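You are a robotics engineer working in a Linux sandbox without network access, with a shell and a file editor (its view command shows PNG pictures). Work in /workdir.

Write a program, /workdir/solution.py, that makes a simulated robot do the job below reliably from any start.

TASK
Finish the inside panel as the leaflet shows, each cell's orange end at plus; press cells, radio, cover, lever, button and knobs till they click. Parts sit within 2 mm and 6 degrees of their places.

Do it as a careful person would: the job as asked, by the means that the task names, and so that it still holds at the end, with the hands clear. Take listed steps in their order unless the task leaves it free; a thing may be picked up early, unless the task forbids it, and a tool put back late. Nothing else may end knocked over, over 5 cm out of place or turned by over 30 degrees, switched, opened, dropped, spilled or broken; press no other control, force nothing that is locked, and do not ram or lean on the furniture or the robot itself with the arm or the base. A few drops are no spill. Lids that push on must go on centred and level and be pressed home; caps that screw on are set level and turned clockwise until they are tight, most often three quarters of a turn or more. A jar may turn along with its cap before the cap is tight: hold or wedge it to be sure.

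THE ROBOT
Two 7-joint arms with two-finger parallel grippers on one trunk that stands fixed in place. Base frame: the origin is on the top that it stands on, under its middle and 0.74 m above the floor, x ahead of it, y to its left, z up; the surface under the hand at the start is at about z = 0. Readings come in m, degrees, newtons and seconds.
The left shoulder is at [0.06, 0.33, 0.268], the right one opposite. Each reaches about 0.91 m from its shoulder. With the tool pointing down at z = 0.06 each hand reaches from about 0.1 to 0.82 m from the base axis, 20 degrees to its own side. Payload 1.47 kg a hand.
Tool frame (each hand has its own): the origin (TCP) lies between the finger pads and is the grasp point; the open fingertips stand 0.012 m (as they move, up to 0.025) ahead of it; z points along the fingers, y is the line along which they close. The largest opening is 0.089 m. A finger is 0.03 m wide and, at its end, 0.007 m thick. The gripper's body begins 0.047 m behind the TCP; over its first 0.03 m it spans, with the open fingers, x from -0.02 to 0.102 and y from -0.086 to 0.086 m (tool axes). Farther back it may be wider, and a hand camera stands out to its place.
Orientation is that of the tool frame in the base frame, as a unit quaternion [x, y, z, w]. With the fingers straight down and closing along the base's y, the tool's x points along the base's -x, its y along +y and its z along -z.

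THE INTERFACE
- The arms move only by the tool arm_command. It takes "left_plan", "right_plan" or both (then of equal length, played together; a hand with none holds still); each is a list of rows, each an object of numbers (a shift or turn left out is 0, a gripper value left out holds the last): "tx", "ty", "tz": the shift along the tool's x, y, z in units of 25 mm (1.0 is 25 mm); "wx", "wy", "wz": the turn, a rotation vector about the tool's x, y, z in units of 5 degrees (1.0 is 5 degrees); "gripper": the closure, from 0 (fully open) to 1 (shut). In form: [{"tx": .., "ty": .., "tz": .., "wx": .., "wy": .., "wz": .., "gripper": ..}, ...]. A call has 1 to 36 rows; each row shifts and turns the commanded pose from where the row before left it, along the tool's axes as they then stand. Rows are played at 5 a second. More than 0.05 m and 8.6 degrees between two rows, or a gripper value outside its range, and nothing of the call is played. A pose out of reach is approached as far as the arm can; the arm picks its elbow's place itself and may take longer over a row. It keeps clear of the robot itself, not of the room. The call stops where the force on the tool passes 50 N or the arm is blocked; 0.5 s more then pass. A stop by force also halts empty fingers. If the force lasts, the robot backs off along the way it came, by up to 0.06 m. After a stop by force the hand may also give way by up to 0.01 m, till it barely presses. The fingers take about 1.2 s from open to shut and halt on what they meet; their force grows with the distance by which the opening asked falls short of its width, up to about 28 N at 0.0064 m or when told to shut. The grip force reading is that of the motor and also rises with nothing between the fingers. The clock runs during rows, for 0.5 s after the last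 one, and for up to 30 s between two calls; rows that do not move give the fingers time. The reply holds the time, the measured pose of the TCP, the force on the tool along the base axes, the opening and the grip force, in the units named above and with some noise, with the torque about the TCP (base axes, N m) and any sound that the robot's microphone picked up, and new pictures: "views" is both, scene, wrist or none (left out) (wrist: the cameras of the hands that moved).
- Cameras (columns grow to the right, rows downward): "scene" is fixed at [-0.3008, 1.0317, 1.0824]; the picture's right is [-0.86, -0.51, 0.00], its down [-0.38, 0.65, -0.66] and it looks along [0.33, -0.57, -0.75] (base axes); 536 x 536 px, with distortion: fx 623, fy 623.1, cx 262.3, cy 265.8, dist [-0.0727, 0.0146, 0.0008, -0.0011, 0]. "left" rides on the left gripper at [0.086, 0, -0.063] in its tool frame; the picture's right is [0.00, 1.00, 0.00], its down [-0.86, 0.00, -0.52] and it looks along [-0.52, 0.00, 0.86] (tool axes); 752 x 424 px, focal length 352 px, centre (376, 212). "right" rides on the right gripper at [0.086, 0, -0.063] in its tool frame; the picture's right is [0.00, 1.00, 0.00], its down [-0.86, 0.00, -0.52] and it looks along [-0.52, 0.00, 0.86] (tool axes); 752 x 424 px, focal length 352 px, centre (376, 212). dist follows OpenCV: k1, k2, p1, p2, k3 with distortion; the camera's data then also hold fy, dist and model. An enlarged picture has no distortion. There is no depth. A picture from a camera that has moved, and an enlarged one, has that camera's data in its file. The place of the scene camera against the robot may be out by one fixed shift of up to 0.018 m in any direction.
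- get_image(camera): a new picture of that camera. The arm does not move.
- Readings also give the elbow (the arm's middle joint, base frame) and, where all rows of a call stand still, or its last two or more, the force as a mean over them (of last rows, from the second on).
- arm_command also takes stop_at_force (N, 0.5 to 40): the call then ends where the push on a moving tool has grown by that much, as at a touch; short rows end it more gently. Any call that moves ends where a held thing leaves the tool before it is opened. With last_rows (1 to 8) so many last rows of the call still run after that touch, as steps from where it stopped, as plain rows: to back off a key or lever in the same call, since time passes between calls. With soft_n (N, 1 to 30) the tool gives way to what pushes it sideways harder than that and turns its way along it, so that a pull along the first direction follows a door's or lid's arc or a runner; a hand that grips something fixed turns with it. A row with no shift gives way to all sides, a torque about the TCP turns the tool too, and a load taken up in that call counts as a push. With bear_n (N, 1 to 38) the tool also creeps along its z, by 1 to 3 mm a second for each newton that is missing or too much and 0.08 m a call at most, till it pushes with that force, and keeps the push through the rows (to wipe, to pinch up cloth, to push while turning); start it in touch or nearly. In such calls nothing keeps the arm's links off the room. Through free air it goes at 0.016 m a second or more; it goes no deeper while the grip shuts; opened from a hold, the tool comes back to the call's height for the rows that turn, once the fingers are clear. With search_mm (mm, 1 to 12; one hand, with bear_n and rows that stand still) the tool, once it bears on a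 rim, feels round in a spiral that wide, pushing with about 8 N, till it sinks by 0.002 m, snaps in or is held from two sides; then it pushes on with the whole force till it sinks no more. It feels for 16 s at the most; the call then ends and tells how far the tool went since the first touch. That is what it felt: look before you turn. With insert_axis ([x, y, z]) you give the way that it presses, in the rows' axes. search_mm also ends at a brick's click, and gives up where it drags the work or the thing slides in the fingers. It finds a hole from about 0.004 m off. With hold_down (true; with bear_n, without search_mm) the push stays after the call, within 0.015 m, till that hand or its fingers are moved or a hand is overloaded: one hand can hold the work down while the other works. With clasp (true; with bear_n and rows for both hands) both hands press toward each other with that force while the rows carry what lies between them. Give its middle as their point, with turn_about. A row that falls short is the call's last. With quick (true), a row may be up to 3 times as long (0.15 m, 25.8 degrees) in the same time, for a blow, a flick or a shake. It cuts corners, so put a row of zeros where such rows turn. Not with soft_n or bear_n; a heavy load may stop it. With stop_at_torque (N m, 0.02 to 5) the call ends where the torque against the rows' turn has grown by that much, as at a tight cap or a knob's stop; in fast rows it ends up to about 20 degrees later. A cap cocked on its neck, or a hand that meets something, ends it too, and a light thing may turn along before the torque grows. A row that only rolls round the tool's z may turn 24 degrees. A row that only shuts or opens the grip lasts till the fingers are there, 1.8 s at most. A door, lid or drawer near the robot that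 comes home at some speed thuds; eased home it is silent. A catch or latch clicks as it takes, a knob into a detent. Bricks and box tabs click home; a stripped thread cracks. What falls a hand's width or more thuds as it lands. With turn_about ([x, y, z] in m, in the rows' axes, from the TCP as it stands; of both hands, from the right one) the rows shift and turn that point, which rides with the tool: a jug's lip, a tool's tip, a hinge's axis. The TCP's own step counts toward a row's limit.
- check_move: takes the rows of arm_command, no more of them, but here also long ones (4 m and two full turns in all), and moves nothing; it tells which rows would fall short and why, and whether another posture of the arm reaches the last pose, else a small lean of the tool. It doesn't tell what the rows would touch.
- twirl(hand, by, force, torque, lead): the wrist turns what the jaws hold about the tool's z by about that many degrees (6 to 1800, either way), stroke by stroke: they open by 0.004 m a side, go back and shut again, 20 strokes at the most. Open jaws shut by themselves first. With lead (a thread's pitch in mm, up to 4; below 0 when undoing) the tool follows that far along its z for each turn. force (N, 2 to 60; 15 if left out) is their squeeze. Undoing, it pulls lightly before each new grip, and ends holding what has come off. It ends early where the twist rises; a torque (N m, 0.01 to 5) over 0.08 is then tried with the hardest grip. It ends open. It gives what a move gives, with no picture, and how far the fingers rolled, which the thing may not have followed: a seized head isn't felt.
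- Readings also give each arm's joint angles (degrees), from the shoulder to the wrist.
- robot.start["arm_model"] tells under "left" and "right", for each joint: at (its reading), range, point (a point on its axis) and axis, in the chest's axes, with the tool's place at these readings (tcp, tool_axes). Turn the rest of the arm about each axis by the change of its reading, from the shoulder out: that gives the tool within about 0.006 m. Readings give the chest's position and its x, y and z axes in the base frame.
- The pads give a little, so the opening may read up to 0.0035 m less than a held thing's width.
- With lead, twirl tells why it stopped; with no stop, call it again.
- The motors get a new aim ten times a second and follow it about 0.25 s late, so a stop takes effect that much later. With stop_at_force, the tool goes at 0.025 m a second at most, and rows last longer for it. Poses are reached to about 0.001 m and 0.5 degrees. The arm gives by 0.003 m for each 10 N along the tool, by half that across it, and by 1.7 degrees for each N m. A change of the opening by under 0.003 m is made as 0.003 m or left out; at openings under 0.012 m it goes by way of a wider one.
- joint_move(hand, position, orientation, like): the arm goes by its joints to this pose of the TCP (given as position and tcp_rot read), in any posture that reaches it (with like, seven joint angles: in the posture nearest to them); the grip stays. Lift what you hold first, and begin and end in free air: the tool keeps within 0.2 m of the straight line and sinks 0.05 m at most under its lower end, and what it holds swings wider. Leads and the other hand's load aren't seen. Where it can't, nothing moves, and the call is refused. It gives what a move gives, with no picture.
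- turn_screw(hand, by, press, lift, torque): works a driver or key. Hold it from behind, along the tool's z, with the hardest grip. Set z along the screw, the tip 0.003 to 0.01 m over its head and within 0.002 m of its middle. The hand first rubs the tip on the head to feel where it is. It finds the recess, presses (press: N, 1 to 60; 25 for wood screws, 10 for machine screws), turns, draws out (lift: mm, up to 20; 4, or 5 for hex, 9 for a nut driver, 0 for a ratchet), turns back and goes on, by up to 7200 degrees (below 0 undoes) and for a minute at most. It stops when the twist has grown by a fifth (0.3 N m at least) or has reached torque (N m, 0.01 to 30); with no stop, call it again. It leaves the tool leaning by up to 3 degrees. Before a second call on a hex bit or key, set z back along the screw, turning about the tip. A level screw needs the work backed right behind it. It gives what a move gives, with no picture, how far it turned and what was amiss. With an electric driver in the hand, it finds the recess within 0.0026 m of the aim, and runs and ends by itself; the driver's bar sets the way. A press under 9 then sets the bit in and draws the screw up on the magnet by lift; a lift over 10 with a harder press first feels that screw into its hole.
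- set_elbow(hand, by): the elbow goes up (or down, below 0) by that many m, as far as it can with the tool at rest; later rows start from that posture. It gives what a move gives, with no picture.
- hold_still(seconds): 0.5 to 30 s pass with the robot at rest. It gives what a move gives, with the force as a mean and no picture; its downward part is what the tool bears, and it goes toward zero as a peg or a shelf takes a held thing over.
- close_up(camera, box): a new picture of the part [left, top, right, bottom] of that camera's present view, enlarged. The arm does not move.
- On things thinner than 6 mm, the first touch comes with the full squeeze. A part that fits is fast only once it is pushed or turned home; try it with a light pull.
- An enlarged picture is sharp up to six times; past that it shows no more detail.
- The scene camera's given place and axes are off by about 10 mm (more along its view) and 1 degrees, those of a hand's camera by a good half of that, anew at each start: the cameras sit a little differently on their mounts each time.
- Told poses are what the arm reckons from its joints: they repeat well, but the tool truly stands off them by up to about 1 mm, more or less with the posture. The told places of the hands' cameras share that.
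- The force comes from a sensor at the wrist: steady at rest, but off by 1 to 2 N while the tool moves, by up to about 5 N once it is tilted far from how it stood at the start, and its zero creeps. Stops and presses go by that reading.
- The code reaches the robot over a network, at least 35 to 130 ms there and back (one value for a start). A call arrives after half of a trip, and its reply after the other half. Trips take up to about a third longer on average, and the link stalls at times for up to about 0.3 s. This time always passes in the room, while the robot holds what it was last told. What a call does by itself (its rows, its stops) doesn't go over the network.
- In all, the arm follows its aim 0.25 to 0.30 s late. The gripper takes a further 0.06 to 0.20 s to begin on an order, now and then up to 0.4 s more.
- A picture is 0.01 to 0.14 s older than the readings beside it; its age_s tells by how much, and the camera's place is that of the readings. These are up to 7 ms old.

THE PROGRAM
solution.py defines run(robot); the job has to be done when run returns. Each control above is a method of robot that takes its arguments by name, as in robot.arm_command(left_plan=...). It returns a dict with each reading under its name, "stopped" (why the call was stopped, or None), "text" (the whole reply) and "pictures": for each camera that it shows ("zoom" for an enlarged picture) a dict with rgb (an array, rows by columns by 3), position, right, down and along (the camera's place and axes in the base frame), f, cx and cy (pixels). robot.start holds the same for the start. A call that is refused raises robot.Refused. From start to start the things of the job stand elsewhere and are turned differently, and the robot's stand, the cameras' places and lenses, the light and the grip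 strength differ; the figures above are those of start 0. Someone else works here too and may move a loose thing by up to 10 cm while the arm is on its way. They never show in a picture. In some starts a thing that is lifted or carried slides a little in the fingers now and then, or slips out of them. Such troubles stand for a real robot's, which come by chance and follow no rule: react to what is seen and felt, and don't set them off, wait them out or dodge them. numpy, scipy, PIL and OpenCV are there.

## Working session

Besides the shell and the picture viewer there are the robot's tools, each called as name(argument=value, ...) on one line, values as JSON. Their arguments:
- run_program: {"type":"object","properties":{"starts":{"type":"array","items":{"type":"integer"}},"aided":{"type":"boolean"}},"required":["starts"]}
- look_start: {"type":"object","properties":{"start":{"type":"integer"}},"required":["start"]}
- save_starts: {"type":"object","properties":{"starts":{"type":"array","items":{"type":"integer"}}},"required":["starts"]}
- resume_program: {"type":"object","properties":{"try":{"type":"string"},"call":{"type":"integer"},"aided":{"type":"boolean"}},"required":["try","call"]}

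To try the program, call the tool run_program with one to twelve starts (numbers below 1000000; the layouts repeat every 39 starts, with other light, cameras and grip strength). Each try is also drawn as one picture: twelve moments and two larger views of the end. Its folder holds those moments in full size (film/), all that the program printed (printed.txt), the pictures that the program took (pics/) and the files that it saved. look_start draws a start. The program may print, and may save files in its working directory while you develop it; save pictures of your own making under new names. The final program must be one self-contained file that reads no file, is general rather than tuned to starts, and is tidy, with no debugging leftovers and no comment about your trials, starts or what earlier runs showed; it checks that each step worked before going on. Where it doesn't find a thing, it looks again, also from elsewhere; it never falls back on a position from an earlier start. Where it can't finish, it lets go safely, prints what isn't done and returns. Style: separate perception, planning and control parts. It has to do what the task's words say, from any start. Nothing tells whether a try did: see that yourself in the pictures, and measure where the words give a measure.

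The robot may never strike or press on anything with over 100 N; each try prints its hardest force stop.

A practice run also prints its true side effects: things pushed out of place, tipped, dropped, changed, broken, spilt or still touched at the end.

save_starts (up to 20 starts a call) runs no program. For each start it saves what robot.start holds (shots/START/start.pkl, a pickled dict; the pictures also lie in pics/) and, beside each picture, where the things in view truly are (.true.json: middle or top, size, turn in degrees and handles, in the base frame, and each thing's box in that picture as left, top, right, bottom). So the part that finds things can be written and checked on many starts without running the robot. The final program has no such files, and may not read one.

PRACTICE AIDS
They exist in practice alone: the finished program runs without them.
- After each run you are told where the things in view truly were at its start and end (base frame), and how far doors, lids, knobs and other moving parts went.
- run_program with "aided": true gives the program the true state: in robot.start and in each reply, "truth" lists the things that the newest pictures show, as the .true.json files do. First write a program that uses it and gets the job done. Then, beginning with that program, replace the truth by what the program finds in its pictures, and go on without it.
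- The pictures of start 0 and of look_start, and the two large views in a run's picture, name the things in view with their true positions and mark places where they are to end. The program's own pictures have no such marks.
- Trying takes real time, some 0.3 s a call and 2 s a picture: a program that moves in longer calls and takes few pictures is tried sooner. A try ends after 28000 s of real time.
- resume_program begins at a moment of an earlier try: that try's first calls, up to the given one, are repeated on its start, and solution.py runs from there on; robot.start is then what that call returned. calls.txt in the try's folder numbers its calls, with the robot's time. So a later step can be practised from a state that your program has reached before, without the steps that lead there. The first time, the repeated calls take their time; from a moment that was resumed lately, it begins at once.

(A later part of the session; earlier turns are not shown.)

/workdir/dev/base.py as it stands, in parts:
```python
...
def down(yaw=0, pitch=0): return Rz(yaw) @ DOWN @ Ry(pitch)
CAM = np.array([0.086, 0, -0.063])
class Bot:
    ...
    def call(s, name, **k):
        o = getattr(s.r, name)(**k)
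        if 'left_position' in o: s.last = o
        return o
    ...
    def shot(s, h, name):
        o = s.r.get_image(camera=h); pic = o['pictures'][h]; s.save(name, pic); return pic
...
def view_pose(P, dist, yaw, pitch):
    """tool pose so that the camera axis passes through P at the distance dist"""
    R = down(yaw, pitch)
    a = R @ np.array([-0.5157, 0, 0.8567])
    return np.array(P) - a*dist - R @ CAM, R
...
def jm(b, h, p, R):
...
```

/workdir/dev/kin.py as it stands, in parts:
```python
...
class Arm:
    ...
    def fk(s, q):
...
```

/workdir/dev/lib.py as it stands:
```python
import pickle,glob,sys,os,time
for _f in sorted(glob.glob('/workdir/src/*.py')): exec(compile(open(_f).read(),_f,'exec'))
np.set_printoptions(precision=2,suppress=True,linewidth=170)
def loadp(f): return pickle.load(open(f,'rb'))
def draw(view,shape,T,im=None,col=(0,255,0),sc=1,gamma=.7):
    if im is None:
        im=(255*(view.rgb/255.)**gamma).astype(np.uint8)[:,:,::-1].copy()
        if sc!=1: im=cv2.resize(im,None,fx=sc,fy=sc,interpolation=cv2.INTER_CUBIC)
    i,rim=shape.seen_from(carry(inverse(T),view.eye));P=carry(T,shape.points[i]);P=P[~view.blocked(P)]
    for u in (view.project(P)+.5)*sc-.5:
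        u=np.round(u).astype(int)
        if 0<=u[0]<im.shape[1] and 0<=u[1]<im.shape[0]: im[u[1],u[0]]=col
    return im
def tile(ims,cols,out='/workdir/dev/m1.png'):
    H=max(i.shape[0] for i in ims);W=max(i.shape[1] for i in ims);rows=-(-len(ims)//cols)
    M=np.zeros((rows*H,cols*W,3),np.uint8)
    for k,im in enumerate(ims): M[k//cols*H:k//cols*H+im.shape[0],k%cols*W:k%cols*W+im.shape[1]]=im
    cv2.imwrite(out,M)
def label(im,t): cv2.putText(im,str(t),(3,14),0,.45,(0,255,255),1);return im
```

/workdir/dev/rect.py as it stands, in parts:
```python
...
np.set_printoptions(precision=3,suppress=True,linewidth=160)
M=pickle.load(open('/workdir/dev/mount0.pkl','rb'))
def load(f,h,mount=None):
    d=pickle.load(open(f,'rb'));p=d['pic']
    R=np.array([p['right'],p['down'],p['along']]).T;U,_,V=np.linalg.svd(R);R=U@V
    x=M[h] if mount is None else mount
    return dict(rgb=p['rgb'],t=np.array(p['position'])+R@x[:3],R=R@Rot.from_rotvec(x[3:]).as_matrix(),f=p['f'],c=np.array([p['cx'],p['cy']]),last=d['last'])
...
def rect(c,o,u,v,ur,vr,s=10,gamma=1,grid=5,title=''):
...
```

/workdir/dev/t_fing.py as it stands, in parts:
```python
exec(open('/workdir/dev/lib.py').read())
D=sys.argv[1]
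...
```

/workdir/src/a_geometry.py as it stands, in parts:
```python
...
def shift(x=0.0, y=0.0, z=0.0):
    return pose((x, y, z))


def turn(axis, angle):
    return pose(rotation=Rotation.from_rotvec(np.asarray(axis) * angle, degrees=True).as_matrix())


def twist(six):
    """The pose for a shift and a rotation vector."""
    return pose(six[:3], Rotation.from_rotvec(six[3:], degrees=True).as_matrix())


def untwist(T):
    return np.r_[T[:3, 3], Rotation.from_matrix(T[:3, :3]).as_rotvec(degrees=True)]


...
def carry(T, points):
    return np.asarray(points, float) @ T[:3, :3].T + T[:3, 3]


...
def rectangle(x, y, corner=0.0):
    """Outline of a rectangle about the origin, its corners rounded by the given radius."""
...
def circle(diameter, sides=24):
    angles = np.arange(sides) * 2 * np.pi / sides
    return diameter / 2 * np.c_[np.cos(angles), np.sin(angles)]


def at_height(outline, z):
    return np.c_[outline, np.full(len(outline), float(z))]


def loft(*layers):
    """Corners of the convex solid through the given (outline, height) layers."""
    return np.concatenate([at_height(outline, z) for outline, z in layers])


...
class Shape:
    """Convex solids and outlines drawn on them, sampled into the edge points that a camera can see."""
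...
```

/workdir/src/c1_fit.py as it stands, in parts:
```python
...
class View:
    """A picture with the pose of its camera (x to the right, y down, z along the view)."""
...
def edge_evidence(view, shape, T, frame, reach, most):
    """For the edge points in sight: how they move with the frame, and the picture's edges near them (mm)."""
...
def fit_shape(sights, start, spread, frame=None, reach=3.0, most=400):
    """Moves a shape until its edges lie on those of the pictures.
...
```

View /workdir/dev/m1.png

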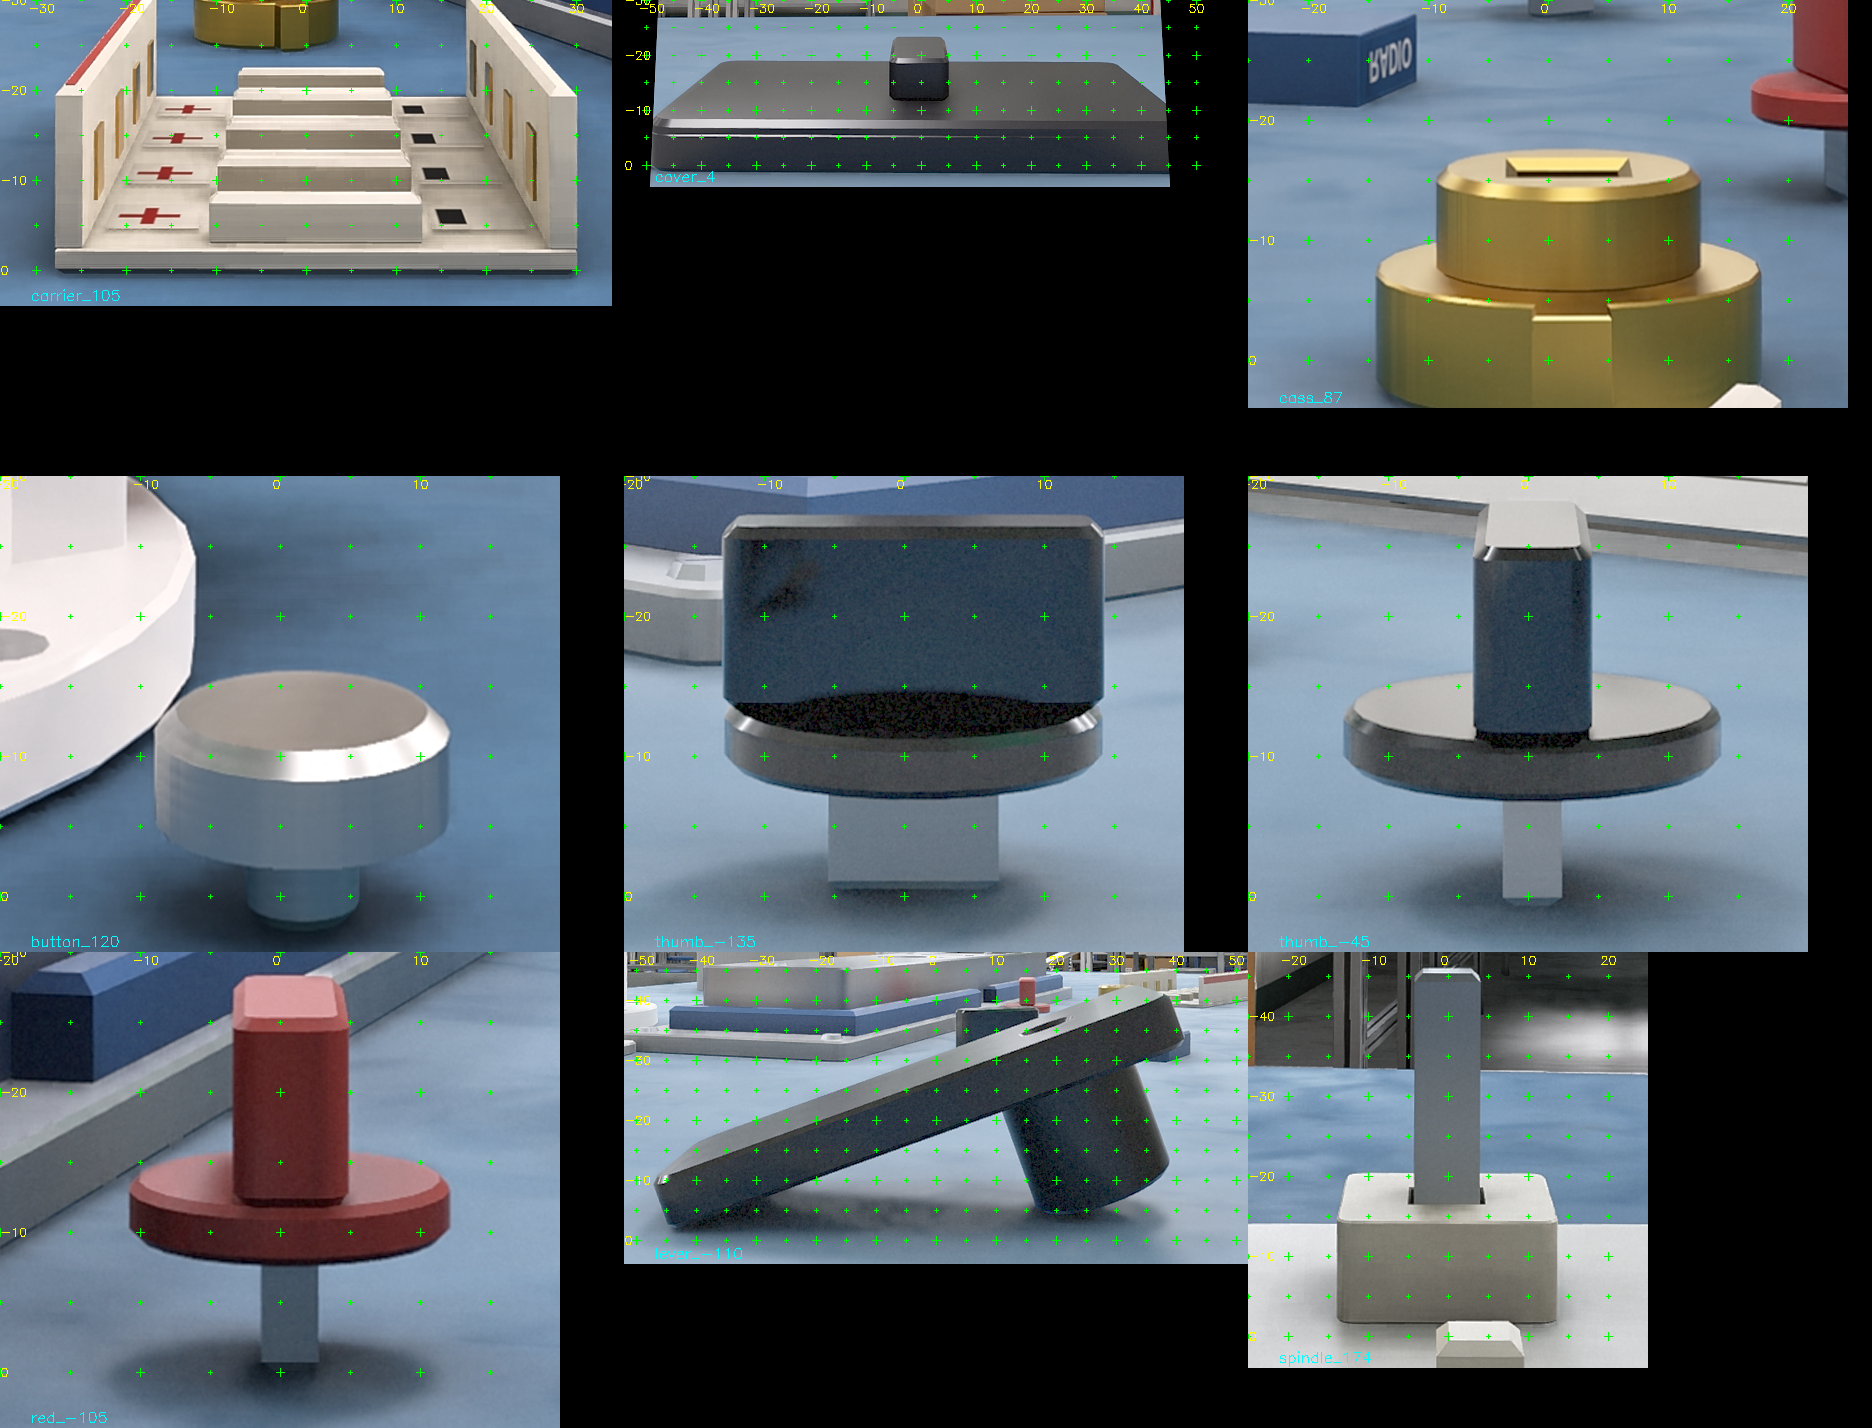

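```bash
cd /workdir; cat > dev/param.py <<'E'
exec(open('/workdir/dev/lib.py').read())
MT={h:twist(np.r_[x[:3]*1000,np.degrees(x[3:])]) for h,x in loadp('/workdir/dev/mount0.pkl').items()}
def slab(x,y,lo,hi,c=0,top=0,bot=0,at=(0,0)):
    o=lambda d:rectangle(x-2*d,y-2*d,max(c-d,.3) if c else 0)+at
    return loft((o(bot),lo),(o(0),lo+bot),(o(0),hi-top),(o(top),hi))
def disc(d,lo,hi,top=0,bot=0,n=24):
    return loft((circle(d-2*bot,n),lo),(circle(d,n),lo+bot),(circle(d,n),hi-top),(circle(d-2*top,n),hi))
def mk(o,z): return (at_height(o,z),Z)
def knob(p): return Shape([slab(p['bl'],p['bw'],0,p['z0']+.5,0,0,p['bc']),disc(p['d'],p['z0'],p['z1'],p['c'],p['c0']),slab(p['fl'],p['fw'],p['z1']-.5,26,p['fr'],p['fc'])],spacing=.5)
def button(p): return Shape([disc(p['sd'],0,p['z0']+.5,0,.6,16),disc(p['d'],p['z0'],p['z1'],p['c'],p['c0'])],spacing=.5)
def cass(p): return Shape([disc(p['d'],0,p['z0'],p['c0'],.5),slab(p['tl'],p['tw'],0,p['z0']),disc(p['bd'],p['z0']-.5,p['z1'],p['c'])],[mk(rectangle(p['ho'],p['ho']),p['z1']),mk(rectangle(p['hi'],p['hi']),p['z1']-p['hc'])],spacing=.5)
def lever(p): return Shape([disc(p['hd'],0,p['z0']+.5,0,p['hc']),slab(p['w'],p['l'],p['z0'],31,p['r'],p['c'],p['c0'],(0,p['e']-p['l']/2))],[mk(circle(p['ho'],12),31),mk(circle(p['hi'],12),30)],spacing=.7)
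def cover(p): return Shape([slab(p['w'],p['l'],0,p['z0'],p['r'],p['c']),slab(p['hl'],p['hw'],p['z0']-.5,p['z1'],p['hr'],p['hc'])],spacing=.8)
def radio(p): return Shape([slab(p['w'],p['t'],0,p['h'],0,p['c0'],p['c'])],spacing=.5)
def spindle(p): return Shape([slab(p['w'],p['w'],0,40,0,p['c'],p['c']),slab(p['hw'],p['hw'],0,p['hz'],p['hr'],p['hc'])],spacing=.5)
def carrier(p):
    s=[slab(p['w'],p['l'],0,p['z0'],0,0,.8)]+[slab(p['t'],p['l'],p['z0']-.2,p['h'],0,p['c'],0,(k*(p['w']-p['t'])/2,0)) for k in(1,-1)]
    m=[]
    for k in(-1.5,-.5,.5,1.5):
        s+=[slab(p['rl'],p['rt'],p['z0']-.2,p['rh'],0,p['rc'],0,(0,k*p['p']+j*(p['ch']+p['rt'])/2)) for j in(1,-1)]
        m+=[mk(rectangle(p['mw'],p['ml'])+(-p['mx'],k*p['p']),p['z0']+.3)]
    return Shape(s,m,spacing=.8)
def cell(p):
    T=turn(Y,90)
    return Shape([carry(T,disc(p['d'],-p['a'],p['o'],0,p['c'])),carry(T,disc(p['d'],p['o'],p['b'],p['c'])),carry(T,disc(p['nd'],p['b']-.3,p['n'],0,0,12))],spacing=.6)
def housing(p):
    m=[]
    def hole(x,y,at,c):return [mk(rectangle(x+2*c,y+2*c)+(0,at),0),mk(rectangle(x,y)+(0,at),-c)]
    m+=hole(p['pw'],p['pl'],p['py'],p['c'])+hole(p['rw'],p['rl'],p['ry'],p['c'])+hole(p['tw'],p['tl'],p['ty'],p['c'])+hole(p['vw'],p['tl'],p['vy'],p['c'])
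    for c,z in((p['c'],0),(0,-p['c'])):
        ring=carry(turn(Z,11.25),at_height(circle(p['cd']+2*c,16),0))[:,:2];w=p['nw']/2+c;l=p['nl']/2+c
        up=ring[:8].copy();up[0,1]=w;up[7,1]=w
        half=np.r_[[[l,w]],up,[[-l,w]]]
        m.append(mk(np.r_[half,-half]+(0,p['cy']),z))
    for x,y in((p['sx'],p['sy']),(-p['sx'],p['sy']),(0,p['s2'])): m.append(mk(circle(p['sd'],12)+(x,y),.5))
    m.append(mk(circle(5,12)+(p['dx'],p['dy']),0))
    return Shape([slab(p['w'],335,-26,0,p['r'],p['oc'],0,(0,p['oy']))],m,spacing=.8)
A='runs/005_start0/';B='runs/008_start0/'
def P(x,y,yaw,z=0):return shift(x,y,z)@turn(Z,yaw+90)
CASES=dict(
 thumb=(knob,dict(bl=12,bw=4,bc=.6,z0=9,z1=14,d=27,c=1,c0=1,fl=27,fw=8.3,fr=2,fc=1),P(341,437,-135),'left',[A+'thumb_*',B+'thumb_*'],['d']),
 red=(knob,dict(bl=8,bw=4,bc=.6,z0=9,z1=14,d=23,c=1,c0=1,fl=23,fw=8.3,fr=2,fc=1),P(299,250,165),'right',[A+'red_*',(B+'red_*','left')],['bl']),
 button=(button,dict(sd=8,z0=6.5,z1=14.5,d=20.5,c=1.5,c0=1.),P(25,247,0),'right',[B+'button*'],['z1']),
 cass=(cass,dict(d=32,z0=9,c0=.3,tl=40,tw=6,bd=22,z1=18,c=1,ho=10.4,hi=8.4,hc=1),P(327,156,177),'right',[A+'cass*',B+'cass*'],['d']),
 lever=(lever,dict(hd=24,hc=.8,z0=22,w=35,l=94,r=6,c=1,c0=1,e=22,ho=10.4,hi=8.4),P(371,569,160,10)@turn(X,20)@shift(0,25,-15.5)@shift(0,0,10),'left',[A+'lever*',B+'lever*'],['l']),
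 cover=(cover,dict(w=66,l=100,z0=9,r=6,c=1,hl=32,hw=12,z1=18,hr=2,hc=.8),P(474,-198,94),'right',[A+'cover*',B+'cover*'],['l']),
 radio=(radio,dict(w=28,t=10,h=25,c=.8,c0=.1),shift(373,336,5)@turn(Z,11+90)@turn(X,-90)@shift(0,0,-12.5),'left',[A+'radio*'],['w']),
 spindle=(spindle,dict(w=8,c=1,hw=26,hz=13,hr=2,hc=.5),P(92,589,-96,5),'left',[A+'spindle*',B+'spindle*'],[]),
 carrier=(carrier,dict(w=58,l=90,z0=3,t=3,h=20.5,c=.6,rl=24,rt=3,rh=8.5,rc=.7,p=21.5,ch=14.8,mw=3,ml=6.6,mx=18),P(352,30,-75),'right',[A+'carrier*',B+'carrier*'],['l']),
 cell=(cell,dict(d=14.2,a=25,o=10,b=24,c=.7,nd=5,n=25.2),P(97,-2,-83,12),'right',[A+'cell*'],['a']),
 housing=(housing,dict(pw=58.4,pl=90.4,py=-110,c=1,rw=28.2,rl=10.2,ry=-40,tw=12.3,tl=4.3,ty=68,vw=8.3,vy=115.5,cd=33,nw=6.4,nl=40.4,cy=12,sx=26,sy=-54,s2=157.5,sd=5,dx=26,dy=-18,w=70,r=8,oc=1,oy=0),shift(220,200,34),'right',[A+'hous*'],['py']),
)
def views(pats,h):
    out=[]
    for p in pats:
        hh=h
        if isinstance(p,tuple):p,hh=p
        out+=[View(loadp(f)['pic'],MT[hh]) for f in sorted(glob.glob(p+'.pkl'))]
    return out
def refine(name,rounds=4):
    fn,p,T,h,pats,fixed=CASES[name];V=views(pats,h);p=dict(p);S=fn(p)
    F=fit_shape([(v,S) for v in V],T,[2,2,4 if name=='lever' else 1,3,3,3],frame=T@shift(*S.middle),reach=6)
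    Ts=[F.pose]*len(V)
    keys=[k for k in p if k not in fixed]
    def merit(S,sg):
        tot=0;n=0
        for v,T in zip(V,Ts):
            e=edge_evidence(v,S,T,T,1.2,900)
            if e: tot+=(e[2]*np.exp(-.5*(e[1]/np.hypot(sg,.5*e[3])[:,None])**2)).max(1).mean();n+=1
        return tot/n
    for r in range(rounds):
        Ts=[fit_shape([(v,S)],T,[1,1,1,.25,.25,.25],frame=T@shift(*S.middle),reach=2.5 if r==0 else .8).pose for v,T in zip(V,Ts)]
        for k in keys:
            st=[.5,.25,.12,.06][r];sg=[.25,.15,.1,.08][r]
            c=[p[k]+d*st for d in(0,-1,1,-2,2) if p[k]+d*st>0 or p[k]<=0]
            m=[merit(fn({**p,k:x}),sg) for x in c];m[0]+=.0015
            p[k]=c[int(np.argmax(m))]
        S=fn(p)
    print(name,{k:round(v,2) for k,v in p.items()},round(merit(S,.1),2));print('   ',[untwist(T)[:3].round(1).tolist() for T in Ts],untwist(F.pose))
    return [label(draw(v,S,T,gamma=.55),name) for v,T in zip(V,Ts)]
if __name__=='__main__':
    for n in sys.argv[1:]:
        ims=refine(n);pickle.dump(ims,open(f'dev/fit_{n}.pkl','wb'))
E
(python3 dev/param.py thumb red button cass lever cover > dev/p1.txt 2>&1 &) ; python3 dev/param.py radio spindle cell carrier housing > dev/p2.txt 2>&1; cat dev/p1.txt dev/p2.txt
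```

```text
radio {'w': 28, 't': 10.0, 'h': 25.0, 'c': 0.8, 'c0': 0.04} 0.77
    [[386.0, 337.3, 5.8], [384.8, 337.3, 5.7], [385.1, 337.8, 6.1]] [385.8  337.31   4.82 -62.82 -78.84  77.1 ]
spindle {'w': 8.06, 'c': 0.76, 'hw': 26.0, 'hz': 13.0, 'hr': 2.13, 'hc': 0.25} 0.65
    [[91.4, 588.3, 4.8], [93.1, 589.2, 4.9]] [ 91.75 589.24   4.68   0.14  -0.08  -5.83]
Traceback (most recent call last):
  File "/workdir/dev/param.py", line 83, in <module>
    ims=refine(n);pickle.dump(ims,open(f'dev/fit_{n}.pkl','wb'))
  File "/workdir/dev/param.py", line 76, in refine
    m=[merit(fn({**p,k:x}),sg) for x in c];m[0]+=.0015
             ~~^^^^^^^^^^^
  File "/workdir/dev/param.py", line 25, in cell
    return Shape([carry(T,disc(p['d'],-p['a'],p['o'],0,p['c'])),carry(T,disc(p['d'],p['o'],p['b'],p['c'])),carry(T,disc(p['nd'],p['b']-.3,p['n'],0,0,12))],spacing=.6)
  File "/workdir/src/a_geometry.py", line 136, in __init__
    self.solids = [Solid(corners) for corners in solids]
                   ~~~~~^^^^^^^^^
  File "/workdir/src/a_geometry.py", line 108, in __init__
    hull = ConvexHull(corners)
  File "scipy/spatial/_qhull.pyx", line 2492, in scipy.spatial._qhull.ConvexHull.__init__
  File "scipy/spatial/_qhull.pyx", line 356, in scipy.spatial._qhull._Qhull.__init__
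scipy.spatial._qhull.QhullError: QH6013 qhull input error: input is less than 3-dimensional since all points have the same x coordinate 24.2

While executing:  | qhull i Qt
Options selected for Qhull 2020.2.r 2020/08/31:
  run-id 1236743020  incidence  Qtriangulate  _pre-merge  _zero-centrum
  _max-width  5  Error-roundoff 2.5e-14  _one-merge 1.8e-13
  _near-inside 8.8e-13  Visible-distance 5e-14  U-max-coplanar 5e-14
  Width-outside 1e-13  _wide-facet 3e-13  _maxoutside 2e-13
```

```bash
cd /workdir; sed -i "s/p\['b'\]-.3,p\['n'\]/p['b']-3,p['n']/" dev/param.py; export OMP_NUM_THREADS=1 OPENBLAS_NUM_THREADS=1; timeout 560 python3 dev/param.py cell carrier housing > dev/p2.txt 2>&1; cat dev/p1.txt dev/p2.txt
```

```text
thumb {'bl': 12.0, 'bw': 4.12, 'bc': 1.1, 'z0': 9.0, 'z1': 14.0, 'd': 27, 'c': 0.75, 'c0': 1.12, 'fl': 26.63, 'fw': 8.3, 'fr': 2.24, 'fc': 0.94} 0.56
    [[341.5, 436.1, -0.2], [341.8, 436.4, -0.4], [340.5, 436.1, 1.7], [342.6, 437.7, 1.0], [341.7, 436.6, -0.4]] [341.66 436.78   0.62   0.81  -0.53 -45.52]
red {'bl': 8, 'bw': 4.12, 'bc': 1.35, 'z0': 9.5, 'z1': 14.0, 'd': 23.5, 'c': 1.0, 'c0': 0.82, 'fl': 23.0, 'fw': 8.3, 'fr': 2.19, 'fc': 0.88} 0.58
    [[298.7, 250.1, -5.5], [299.1, 251.9, -4.6], [297.4, 249.8, -0.3], [298.0, 243.6, -1.1]] [ 298.13  249.11   -1.08   -0.31    0.17 -105.09]
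button {'sd': 6.14, 'z0': 6.12, 'z1': 14.5, 'd': 20.62, 'c': 1.5, 'c0': 1.0} 0.67
    [[26.5, 241.6, 0.6]] [ 26.65 241.21   0.75   0.12   0.05  90.65]
cass {'d': 32, 'z0': 9.75, 'c0': 0.3, 'tl': 40.0, 'tw': 6.0, 'bd': 22.0, 'z1': 18.0, 'c': 0.94, 'ho': 10.34, 'hi': 8.46, 'hc': 1.0} 0.69
    [[326.8, 155.7, -0.0], [326.5, 155.5, -0.8], [326.7, 155.8, -0.7], [325.3, 155.4, -1.8]] [326.9  155.85  -0.9    0.63  -0.03 -93.59]
lever {'hd': 24.0, 'hc': 0.8, 'z0': 22.0, 'w': 35.0, 'l': 94, 'r': 5.5, 'c': 1.0, 'c0': 1.0, 'e': 22.0, 'ho': 10.4, 'hi': 8.4} 0.38
    [[398.1, 562.6, 9.5], [397.4, 563.6, 10.1], [396.0, 563.0, 8.3], [397.8, 563.0, 11.1]] [ 396.9   562.84   10.82   17.41  -15.97 -107.59]
cover {'w': 66.0, 'l': 100, 'z0': 9.0, 'r': 5.0, 'c': 1.0, 'hl': 32.12, 'hw': 12.0, 'z1': 17.62, 'hr': 2.0, 'hc': 0.8} 0.74
    [[473.5, -199.5, -1.2], [473.3, -198.4, -1.0], [472.7, -198.3, -1.0]] [ 473.48 -198.37   -1.12    0.12   -0.21 -175.61]
cell {'d': 14.26, 'a': 25, 'o': 10.0, 'b': 24.12, 'c': 0.64, 'nd': 5.0, 'n': 24.45} 0.74
    [[95.6, -2.1, 11.0], [95.9, -2.6, 10.9], [95.9, -2.3, 11.2]] [95.8  -2.26 11.3   1.14 -0.25  7.11]
carrier {'w': 58.0, 'l': 90, 'z0': 3.0, 't': 3.0, 'h': 20.5, 'c': 0.6, 'rl': 24.0, 'rt': 3.0, 'rh': 8.5, 'rc': 0.82, 'p': 21.5, 'ch': 14.99, 'mw': 1.5, 'ml': 6.6, 'mx': 17.0} 0.64
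    [[350.4, 28.5, -1.7], [351.1, 30.0, -1.0], [350.9, 29.5, -1.2], [351.1, 28.4, -0.7], [349.5, 29.7, -0.3]] [350.91  28.97  -0.53  -0.15   0.01  15.39]
housing {'pw': 58.4, 'pl': 90.4, 'py': -110, 'c': 1.0, 'rw': 28.2, 'rl': 10.2, 'ry': -40.0, 'tw': 12.3, 'tl': 4.3, 'ty': 68.0, 'vw': 8.3, 'vy': 115.5, 'cd': 32.88, 'nw': 6.4, 'nl': 40.4, 'cy': 12.0, 'sx': 26.0, 'sy': -53.76, 's2': 157.5, 'sd': 4.5, 'dx': 26.0, 'dy': -18.0, 'w': 70.0, 'r': 7.5, 'oc': 0.94, 'oy': -1.0} 0.73
    [[219.2, 199.7, 35.1], [219.3, 198.5, 34.3], [218.7, 199.6, 35.1], [218.9, 199.5, 34.9], [219.4, 199.6, 36.0], [219.5, 199.1, 35.8], [218.9, 199.3, 35.4], [219.0, 199.2, 35.6]] [219.13 199.71  35.23  -0.01   0.4    0.17]
```

```bash
cd /workdir; python3 - <<'E'
exec(open('/workdir/dev/lib.py').read())
L=lambda n:loadp(f'dev/fit_{n}.pkl')
crop=lambda im:im[:,126:626]
tile([crop(i) for i in L('lever')+L('red')+L('button')+L('cass')[1:4:2]+L('thumb')[3:4]],4)
E
```

```text
(no output)
```

View /workdir/dev/m1.png

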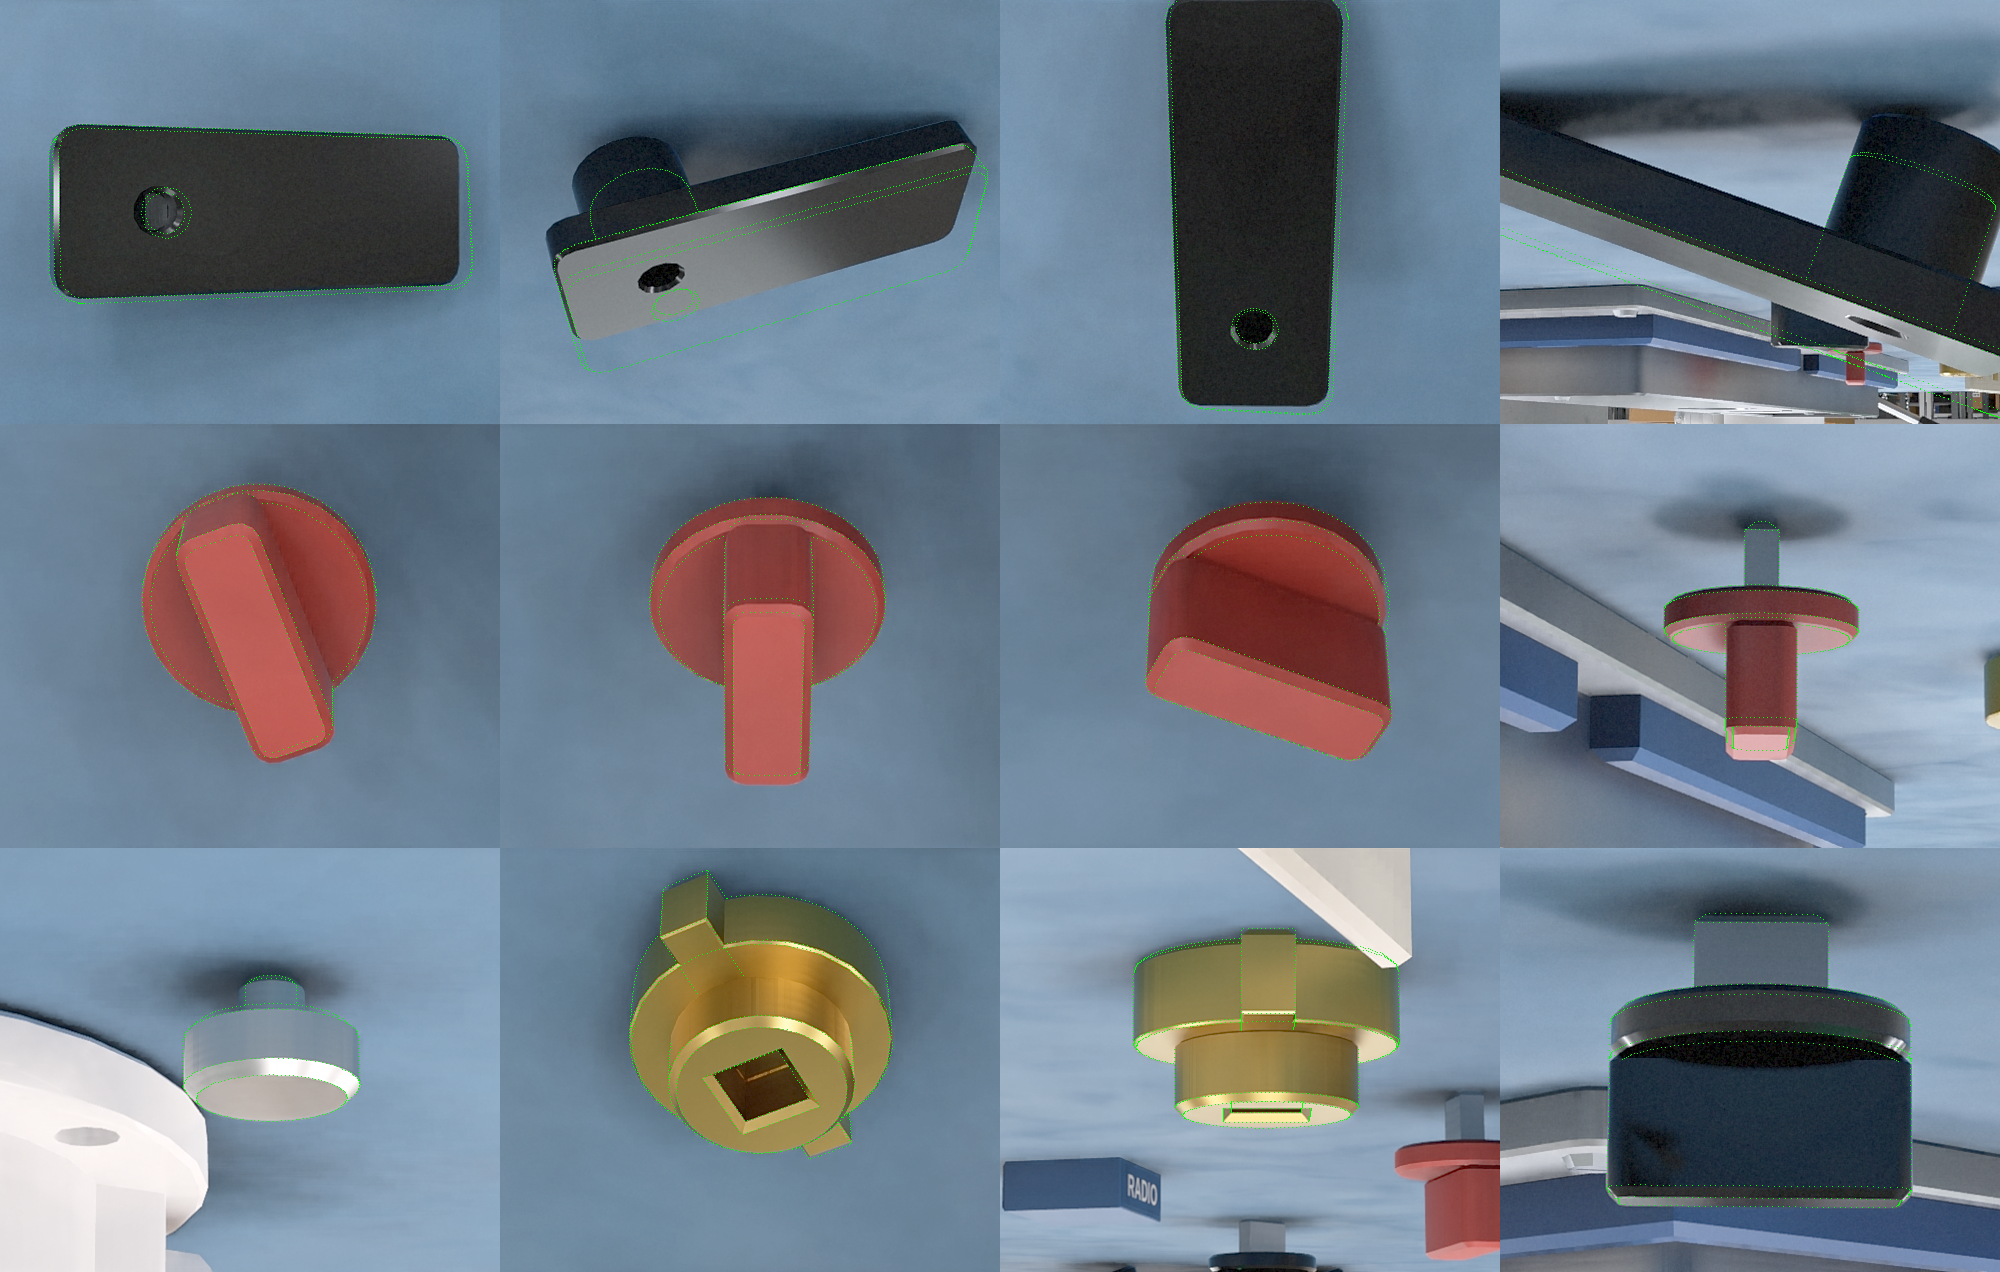

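```bash
cd /workdir; export OMP_NUM_THREADS=1 OPENBLAS_NUM_THREADS=1; python3 - <<'E'
s=open('dev/param.py').read()
s=s.replace("@shift(0,25,-15.5)@shift(0,0,10)","@shift(0,25,-15.5)@shift(0,0,10)").replace("P(371,569,160,10)@turn(X,20)","P(371,569,160,1)@turn(X,20)")
s=s.replace("z0=9,z1=14,d=23,c=1,c0=1,fl=23,fw=8.3","z0=9,z1=13,d=23,c=.9,c0=.6,fl=22,fw=8.2").replace("(B+'red_*','left')],['bl'])","(B+'red_*','left')],['bl','d'])")
s=s.replace("dict(sd=8,z0=6.5,z1=14.5,d=20.5,c=1.5,c0=1.),P(25,247,0),'right',[B+'button*'],['z1'])","dict(sd=7.6,z0=6.5,z1=14.5,d=20,c=1.5,c0=.6),P(25,247,0),'right',[B+'button*'],['d'])")
s=s.replace("dict(d=32,z0=9,c0=.3","dict(d=32,z0=10,c0=.2").replace("def knob(p): return Shape([slab(p['bl'],p['bw'],0,p['z0']+.5,0,0,p['bc']),disc(p['d'],p['z0'],p['z1'],p['c'],p['c0']),slab(p['fl'],p['fw'],p['z1']-.5,26,","def knob(p): return Shape([slab(p['bl'],p['bw'],0,p['z0']+.5,0,0,p['bc']),disc(p['d'],p['z0'],p['z1'],p['c'],p['c0']),slab(p['fl'],p['fw'],p['z1']-.5,p['h'],").replace("fr=2,fc=1)","fr=2,fc=1,h=26)")
s=s.replace("[A+'lever*',B+'lever*'],['l'])","[A+'lever*',B+'lever*'],['l'])")
open('dev/param.py','w').write(s)
E
(python3 dev/param.py lever cass > dev/p1.txt 2>&1 &) ; python3 dev/param.py red button thumb > dev/p2.txt 2>&1; sleep 20; cat dev/p1.txt dev/p2.txt; python3 - <<'E'
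exec(open('/workdir/dev/lib.py').read())
L=lambda n:loadp(f'dev/fit_{n}.pkl')
crop=lambda im:im[:,126:626]
tile([crop(i) for i in L('lever')+L('red')[1:]+L('button')],4)
E
```

```text
lever {'hd': 24.0, 'hc': 0.05, 'z0': 22.0, 'w': 35.0, 'l': 94, 'r': 5.0, 'c': 0.88, 'c0': 1.0, 'e': 22.0, 'ho': 9.15, 'hi': 8.4} 0.66
    [[398.5, 560.0, 4.1], [398.3, 558.9, 3.8], [398.8, 559.4, 3.8], [399.0, 559.5, 4.6]] [ 398.48  559.64    3.99   14.16  -18.25 -108.28]
cass {'d': 32, 'z0': 9.75, 'c0': 0.26, 'tl': 39.94, 'tw': 6.0, 'bd': 22.06, 'z1': 18.0, 'c': 1.0, 'ho': 10.34, 'hi': 8.52, 'hc': 1.0} 0.68
    [[326.8, 155.6, -0.2], [326.4, 155.3, -0.7], [326.7, 155.7, -0.7], [325.3, 155.4, -1.8]] [326.61 155.71  -1.18  -0.6    0.27 -93.16]
red {'bl': 8, 'bw': 4.0, 'bc': 0.72, 'z0': 9.0, 'z1': 12.94, 'd': 23, 'c': 0.71, 'c0': 0.6, 'fl': 22.5, 'fw': 8.14, 'fr': 1.88, 'fc': 0.82, 'h': 25.88} 0.7
    [[298.3, 249.6, -2.0], [298.6, 249.8, -1.3], [297.7, 249.9, -0.2], [299.5, 249.4, 0.9]] [ 298.65  249.86   -1.03    1.19    0.28 -104.58]
button {'sd': 6.22, 'z0': 6.93, 'z1': 14.5, 'd': 20, 'c': 1.5, 'c0': 0.35} 0.68
    [[29.3, 236.8, 2.4]] [ 27.19 239.93   1.23   0.67   0.07  91.04]
thumb {'bl': 12.0, 'bw': 4.12, 'bc': 1.1, 'z0': 9.0, 'z1': 14.0, 'd': 27, 'c': 0.75, 'c0': 1.12, 'fl': 26.63, 'fw': 8.3, 'fr': 2.24, 'fc': 0.94, 'h': 26.0} 0.56
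    [[341.5, 436.1, -0.2], [341.8, 436.4, -0.4], [340.5, 436.1, 1.7], [342.6, 437.7, 1.0], [341.7, 436.6, -0.4]] [341.66 436.78   0.62   0.81  -0.53 -45.52]
```

View /workdir/dev/m1.png

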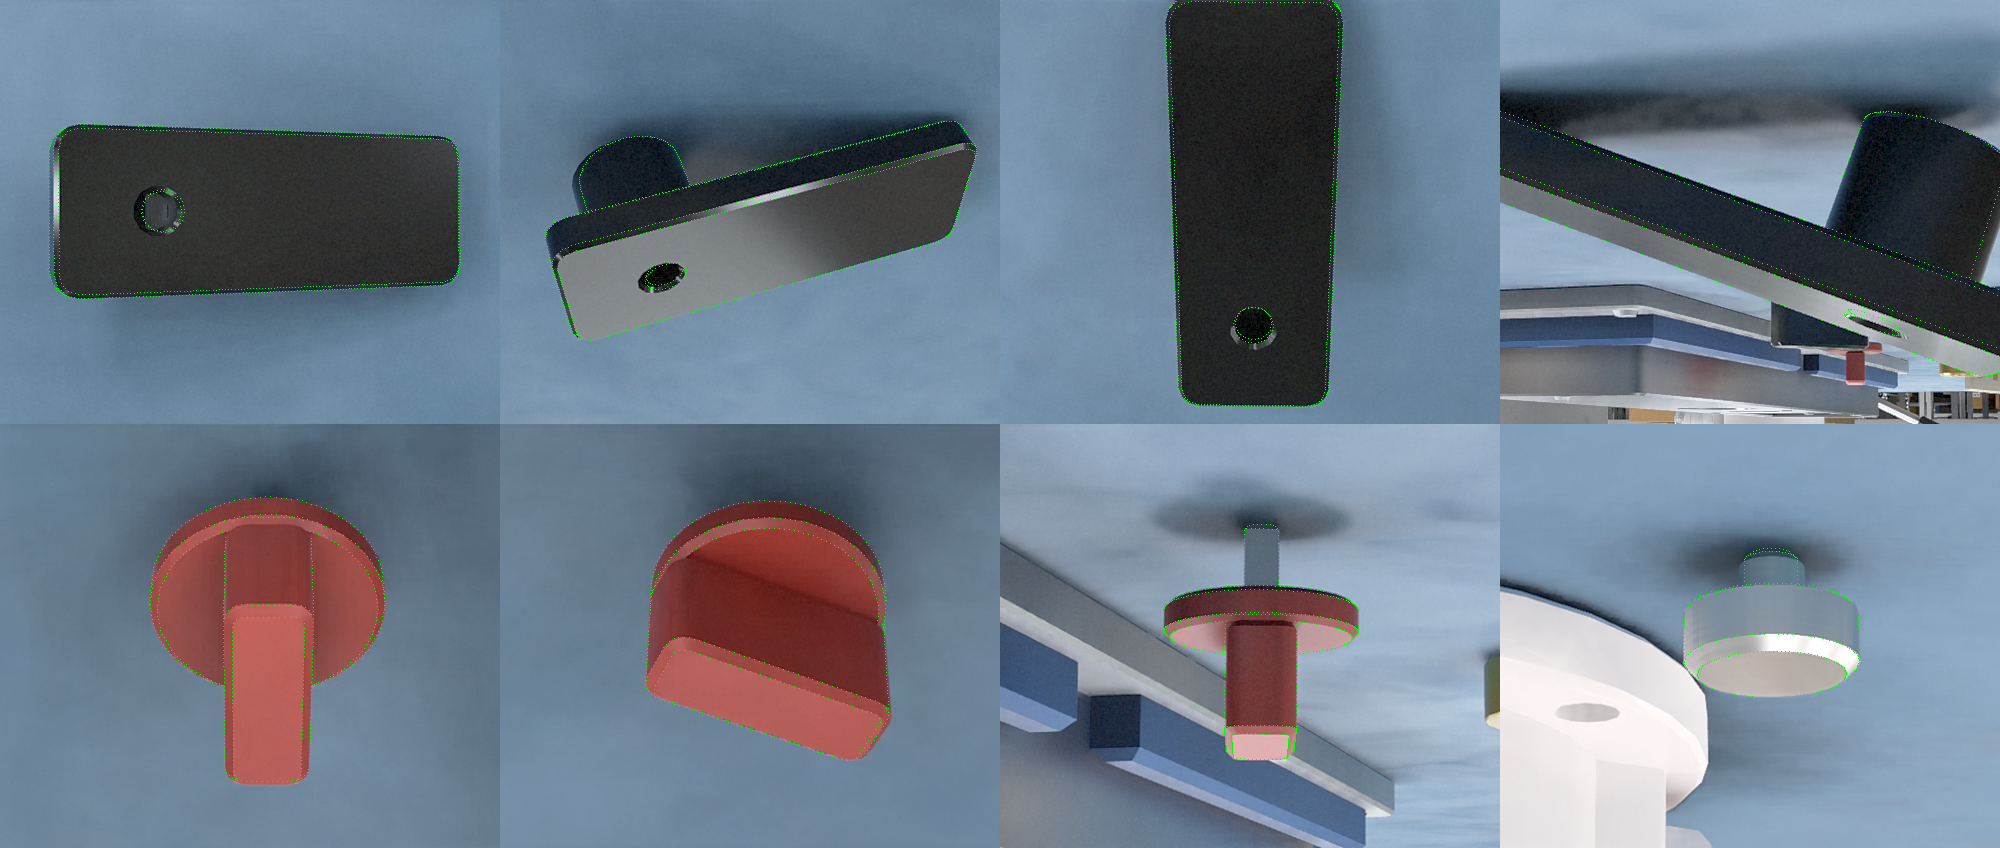

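```bash
cd /workdir
cat > dev/e6.py <<'E'
def run(robot):
    b = Bot(robot)
    A=Arm(robot.start,'right')
    def goq(q):
        p,R,*_=A.fk(np.radians(q))
        try:
            b.call('joint_move',hand='right',position=[float(x) for x in p[0]],orientation=[float(x) for x in Rot.from_matrix(R[0]).as_quat()],like=[float(x) for x in q])
        except robot.Refused as e: print(e)
        print(b.last['right_joint angles'])
    goq([-90,0,0,90,0,90,0])
    p,R=view_pose([0.06,-0.45,0.33],.75,-150,-59)
    jm(b,'left',np.array([0.4,0.3,.35]),down(-60))
    R=down(-110,-59);jm(b,'left',np.array([0.33,0.35,.33])-R@CAM,R)
    goq([-20,0,0,90,0,90,0]);b.shot('left','arm_side')
    goq([-110,0,0,90,0,90,0]);b.shot('left','arm_back')
    goq([70,-20,0,90,0,90,0]);b.shot('left','arm_front')
    goq([-20,0,0,90,0,90,0])
    R=down(-125,-50);jm(b,'left',np.array([0.2,0.22,.2])-R@CAM,R);b.shot('left','mast1')
    R=down(-170,-50);jm(b,'left',np.array([0.35,0.03,.2])-R@CAM,R);b.shot('left','mast2')
    b.shot('scene','scene')
E
cat dev/base.py dev/kin.py dev/e6.py > solution.py
```

```text
(no output)
```

run_program(starts=[0])

```text
start 0: the program ran to its end; ended at 29 s after 15 calls; force stops 0; side effects: none; picture: runs/009_start0/film.png
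truly, at the start (base frame, m): cell carrier middle [0.352, 0.03, 0.011], turned -75.0 degrees; return spring cassette middle [0.327, 0.156, 0.009], turned 177.0 degrees; lever spindle middle [0.092, 0.589, 0.025], turned -96.0 degrees; radio module middle [0.373, 0.336, 0.005], turned 11.0 degrees; alkaline cell middle [0.097, -0.002, 0.012], turned -83.0 degrees; alkaline cell middle [0.103, -0.05, 0.012], turned 97.0 degrees; alkaline cell middle [0.109, -0.097, 0.012], turned 97.0 degrees; alkaline cell middle [0.114, -0.145, 0.012], turned -83.0 degrees; cell cover middle [0.474, -0.198, 0.009], turned 94.0 degrees; paddle lever middle [0.371, 0.569, 0.01], turned 160.0 degrees; lever button middle [0.025, 0.247, 0.007], turned 122.0 degrees; thumb turn knob middle [0.341, 0.437, 0.013], turned -135.0 degrees; privacy turn knob middle [0.299, 0.25, 0.013], turned 165.0 degrees; inside panel leaflet middle [0.547, 0.148, 0.133], turned -95.0 degrees; inside panel housing middle [0.22, 0.2, 0.022], turned -90.0 degrees; lever parts board middle [0.118, 0.511, 0.013], turned -96.0 degrees
truly, at the end (base frame, m): cell carrier middle [0.352, 0.03, 0.011], turned -75.0 degrees; return spring cassette middle [0.327, 0.156, 0.009], turned 177.0 degrees; lever spindle middle [0.092, 0.589, 0.025], turned -96.0 degrees; radio module middle [0.373, 0.336, 0.005], turned 11.0 degrees; alkaline cell middle [0.097, -0.002, 0.012], turned -83.0 degrees; alkaline cell middle [0.103, -0.05, 0.012], turned 97.0 degrees; alkaline cell middle [0.109, -0.097, 0.012], turned 97.0 degrees; alkaline cell middle [0.114, -0.145, 0.012], turned -83.0 degrees; cell cover middle [0.474, -0.198, 0.009], turned 94.0 degrees; paddle lever middle [0.371, 0.569, 0.01], turned 160.0 degrees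; lever button middle [0.025, 0.247, 0.007], turned 122.0 degrees; thumb turn knob middle [0.341, 0.437, 0.013], turned -135.0 degrees; privacy turn knob middle [0.299, 0.25, 0.013], turned 165.0 degrees; cell board middle [0.106, -0.074, 0.005], turned -83.0 degrees; inside panel housing middle [0.22, 0.2, 0.022], turned -90.0 degrees; inside panel leaflet middle [0.547, 0.148, 0.133], turned -95.0 degrees
[-78.8, -0.1, -11.4, 90.1, 0.1, 89.8, 0.0]
jm left [0.4  0.3  0.35] err [ 0.3 -0.7 -0.1] None like [  1. -26.   3. 122.   1.  84. 124.] got [ -1. -26.   4. 122.   2.  84. 123.] t 6.7
jm left [0.296 0.258 0.371] err [ 0.5 -0.   0.3] None like [-27. -25.   0. 130.  42. 118.  49.] got [-27. -25.   0. 130.  42. 118.  49.] t 9.1
[-39.1, -0.1, 18.8, 90.1, 0.2, 90.0, -0.4]
[-78.9, 0.4, -31.6, 89.6, 0.4, 90.0, -0.6]
[67.1, -19.8, 2.0, 89.7, 1.0, 90.4, -0.9]
[-9.4, 0.0, -10.7, 90.1, 0.0, 90.0, 0.0]
jm left [0.141 0.135 0.225] err [-0.  -0.2  0. ] None like [ 10. -59.   1. 170.  45.  94.  58.] got [ 10. -59.   1. 170.  45.  94.  58.] t 25.6
jm left [0.248 0.012 0.225] err [ 0.4  0.5 -0.1] None like [ 39.   6.  -2. 118.  34.  95.  38.] got [ 36.   6.   1. 118.  34.  95.  38.] t 28.8
```

```bash
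cd /workdir; python3 - <<'E'
import sys,os;sys.path.insert(0,'/workdir/dev');from rect import *
D='/workdir/runs/009_start0/'
def ax(y):y=np.radians(y);return np.array([np.cos(y),np.sin(y),0])
ims=[]
for f,a in(('arm_side',-20),('arm_back',-20)):
    c=load(D+f+'.pkl','left');print(c['last']['right_joint angles'])
    ims.append(rect(c,[.06,-.33,0],ax(a),[0,0,-1],(-150,520) if f=='arm_side' else (-160,160),(-680,20),1.25,1,25,title=f))
c=load(D+'mast1.pkl','left');ims.append(rect(c,[0,0,0],[1,0,0],[0,0,-1],(-250,150),(-330,20),1.5,.7,25))
c=load(D+'mast2.pkl','left');ims.append(rect(c,[0,0,0],[0,1,0],[0,0,-1],(-150,150),(-330,20),1.5,.7,25))
r=np.zeros((1050,600,3),np.uint8);r[:525]=ims[2];r[525:,:450]=ims[3]
p=lambda i:np.pad(i,((0,1050-i.shape[0]),(0,0),(0,0)))
cv2.imwrite('dev/m1.png',np.hstack([p(ims[0]),p(ims[1]),r]))
E
```

```text
[-39.1, -0.1, 18.8, 90.1, 0.2, 90.0, -0.4]
[-78.9, 0.4, -31.6, 89.6, 0.4, 90.0, -0.6]
```

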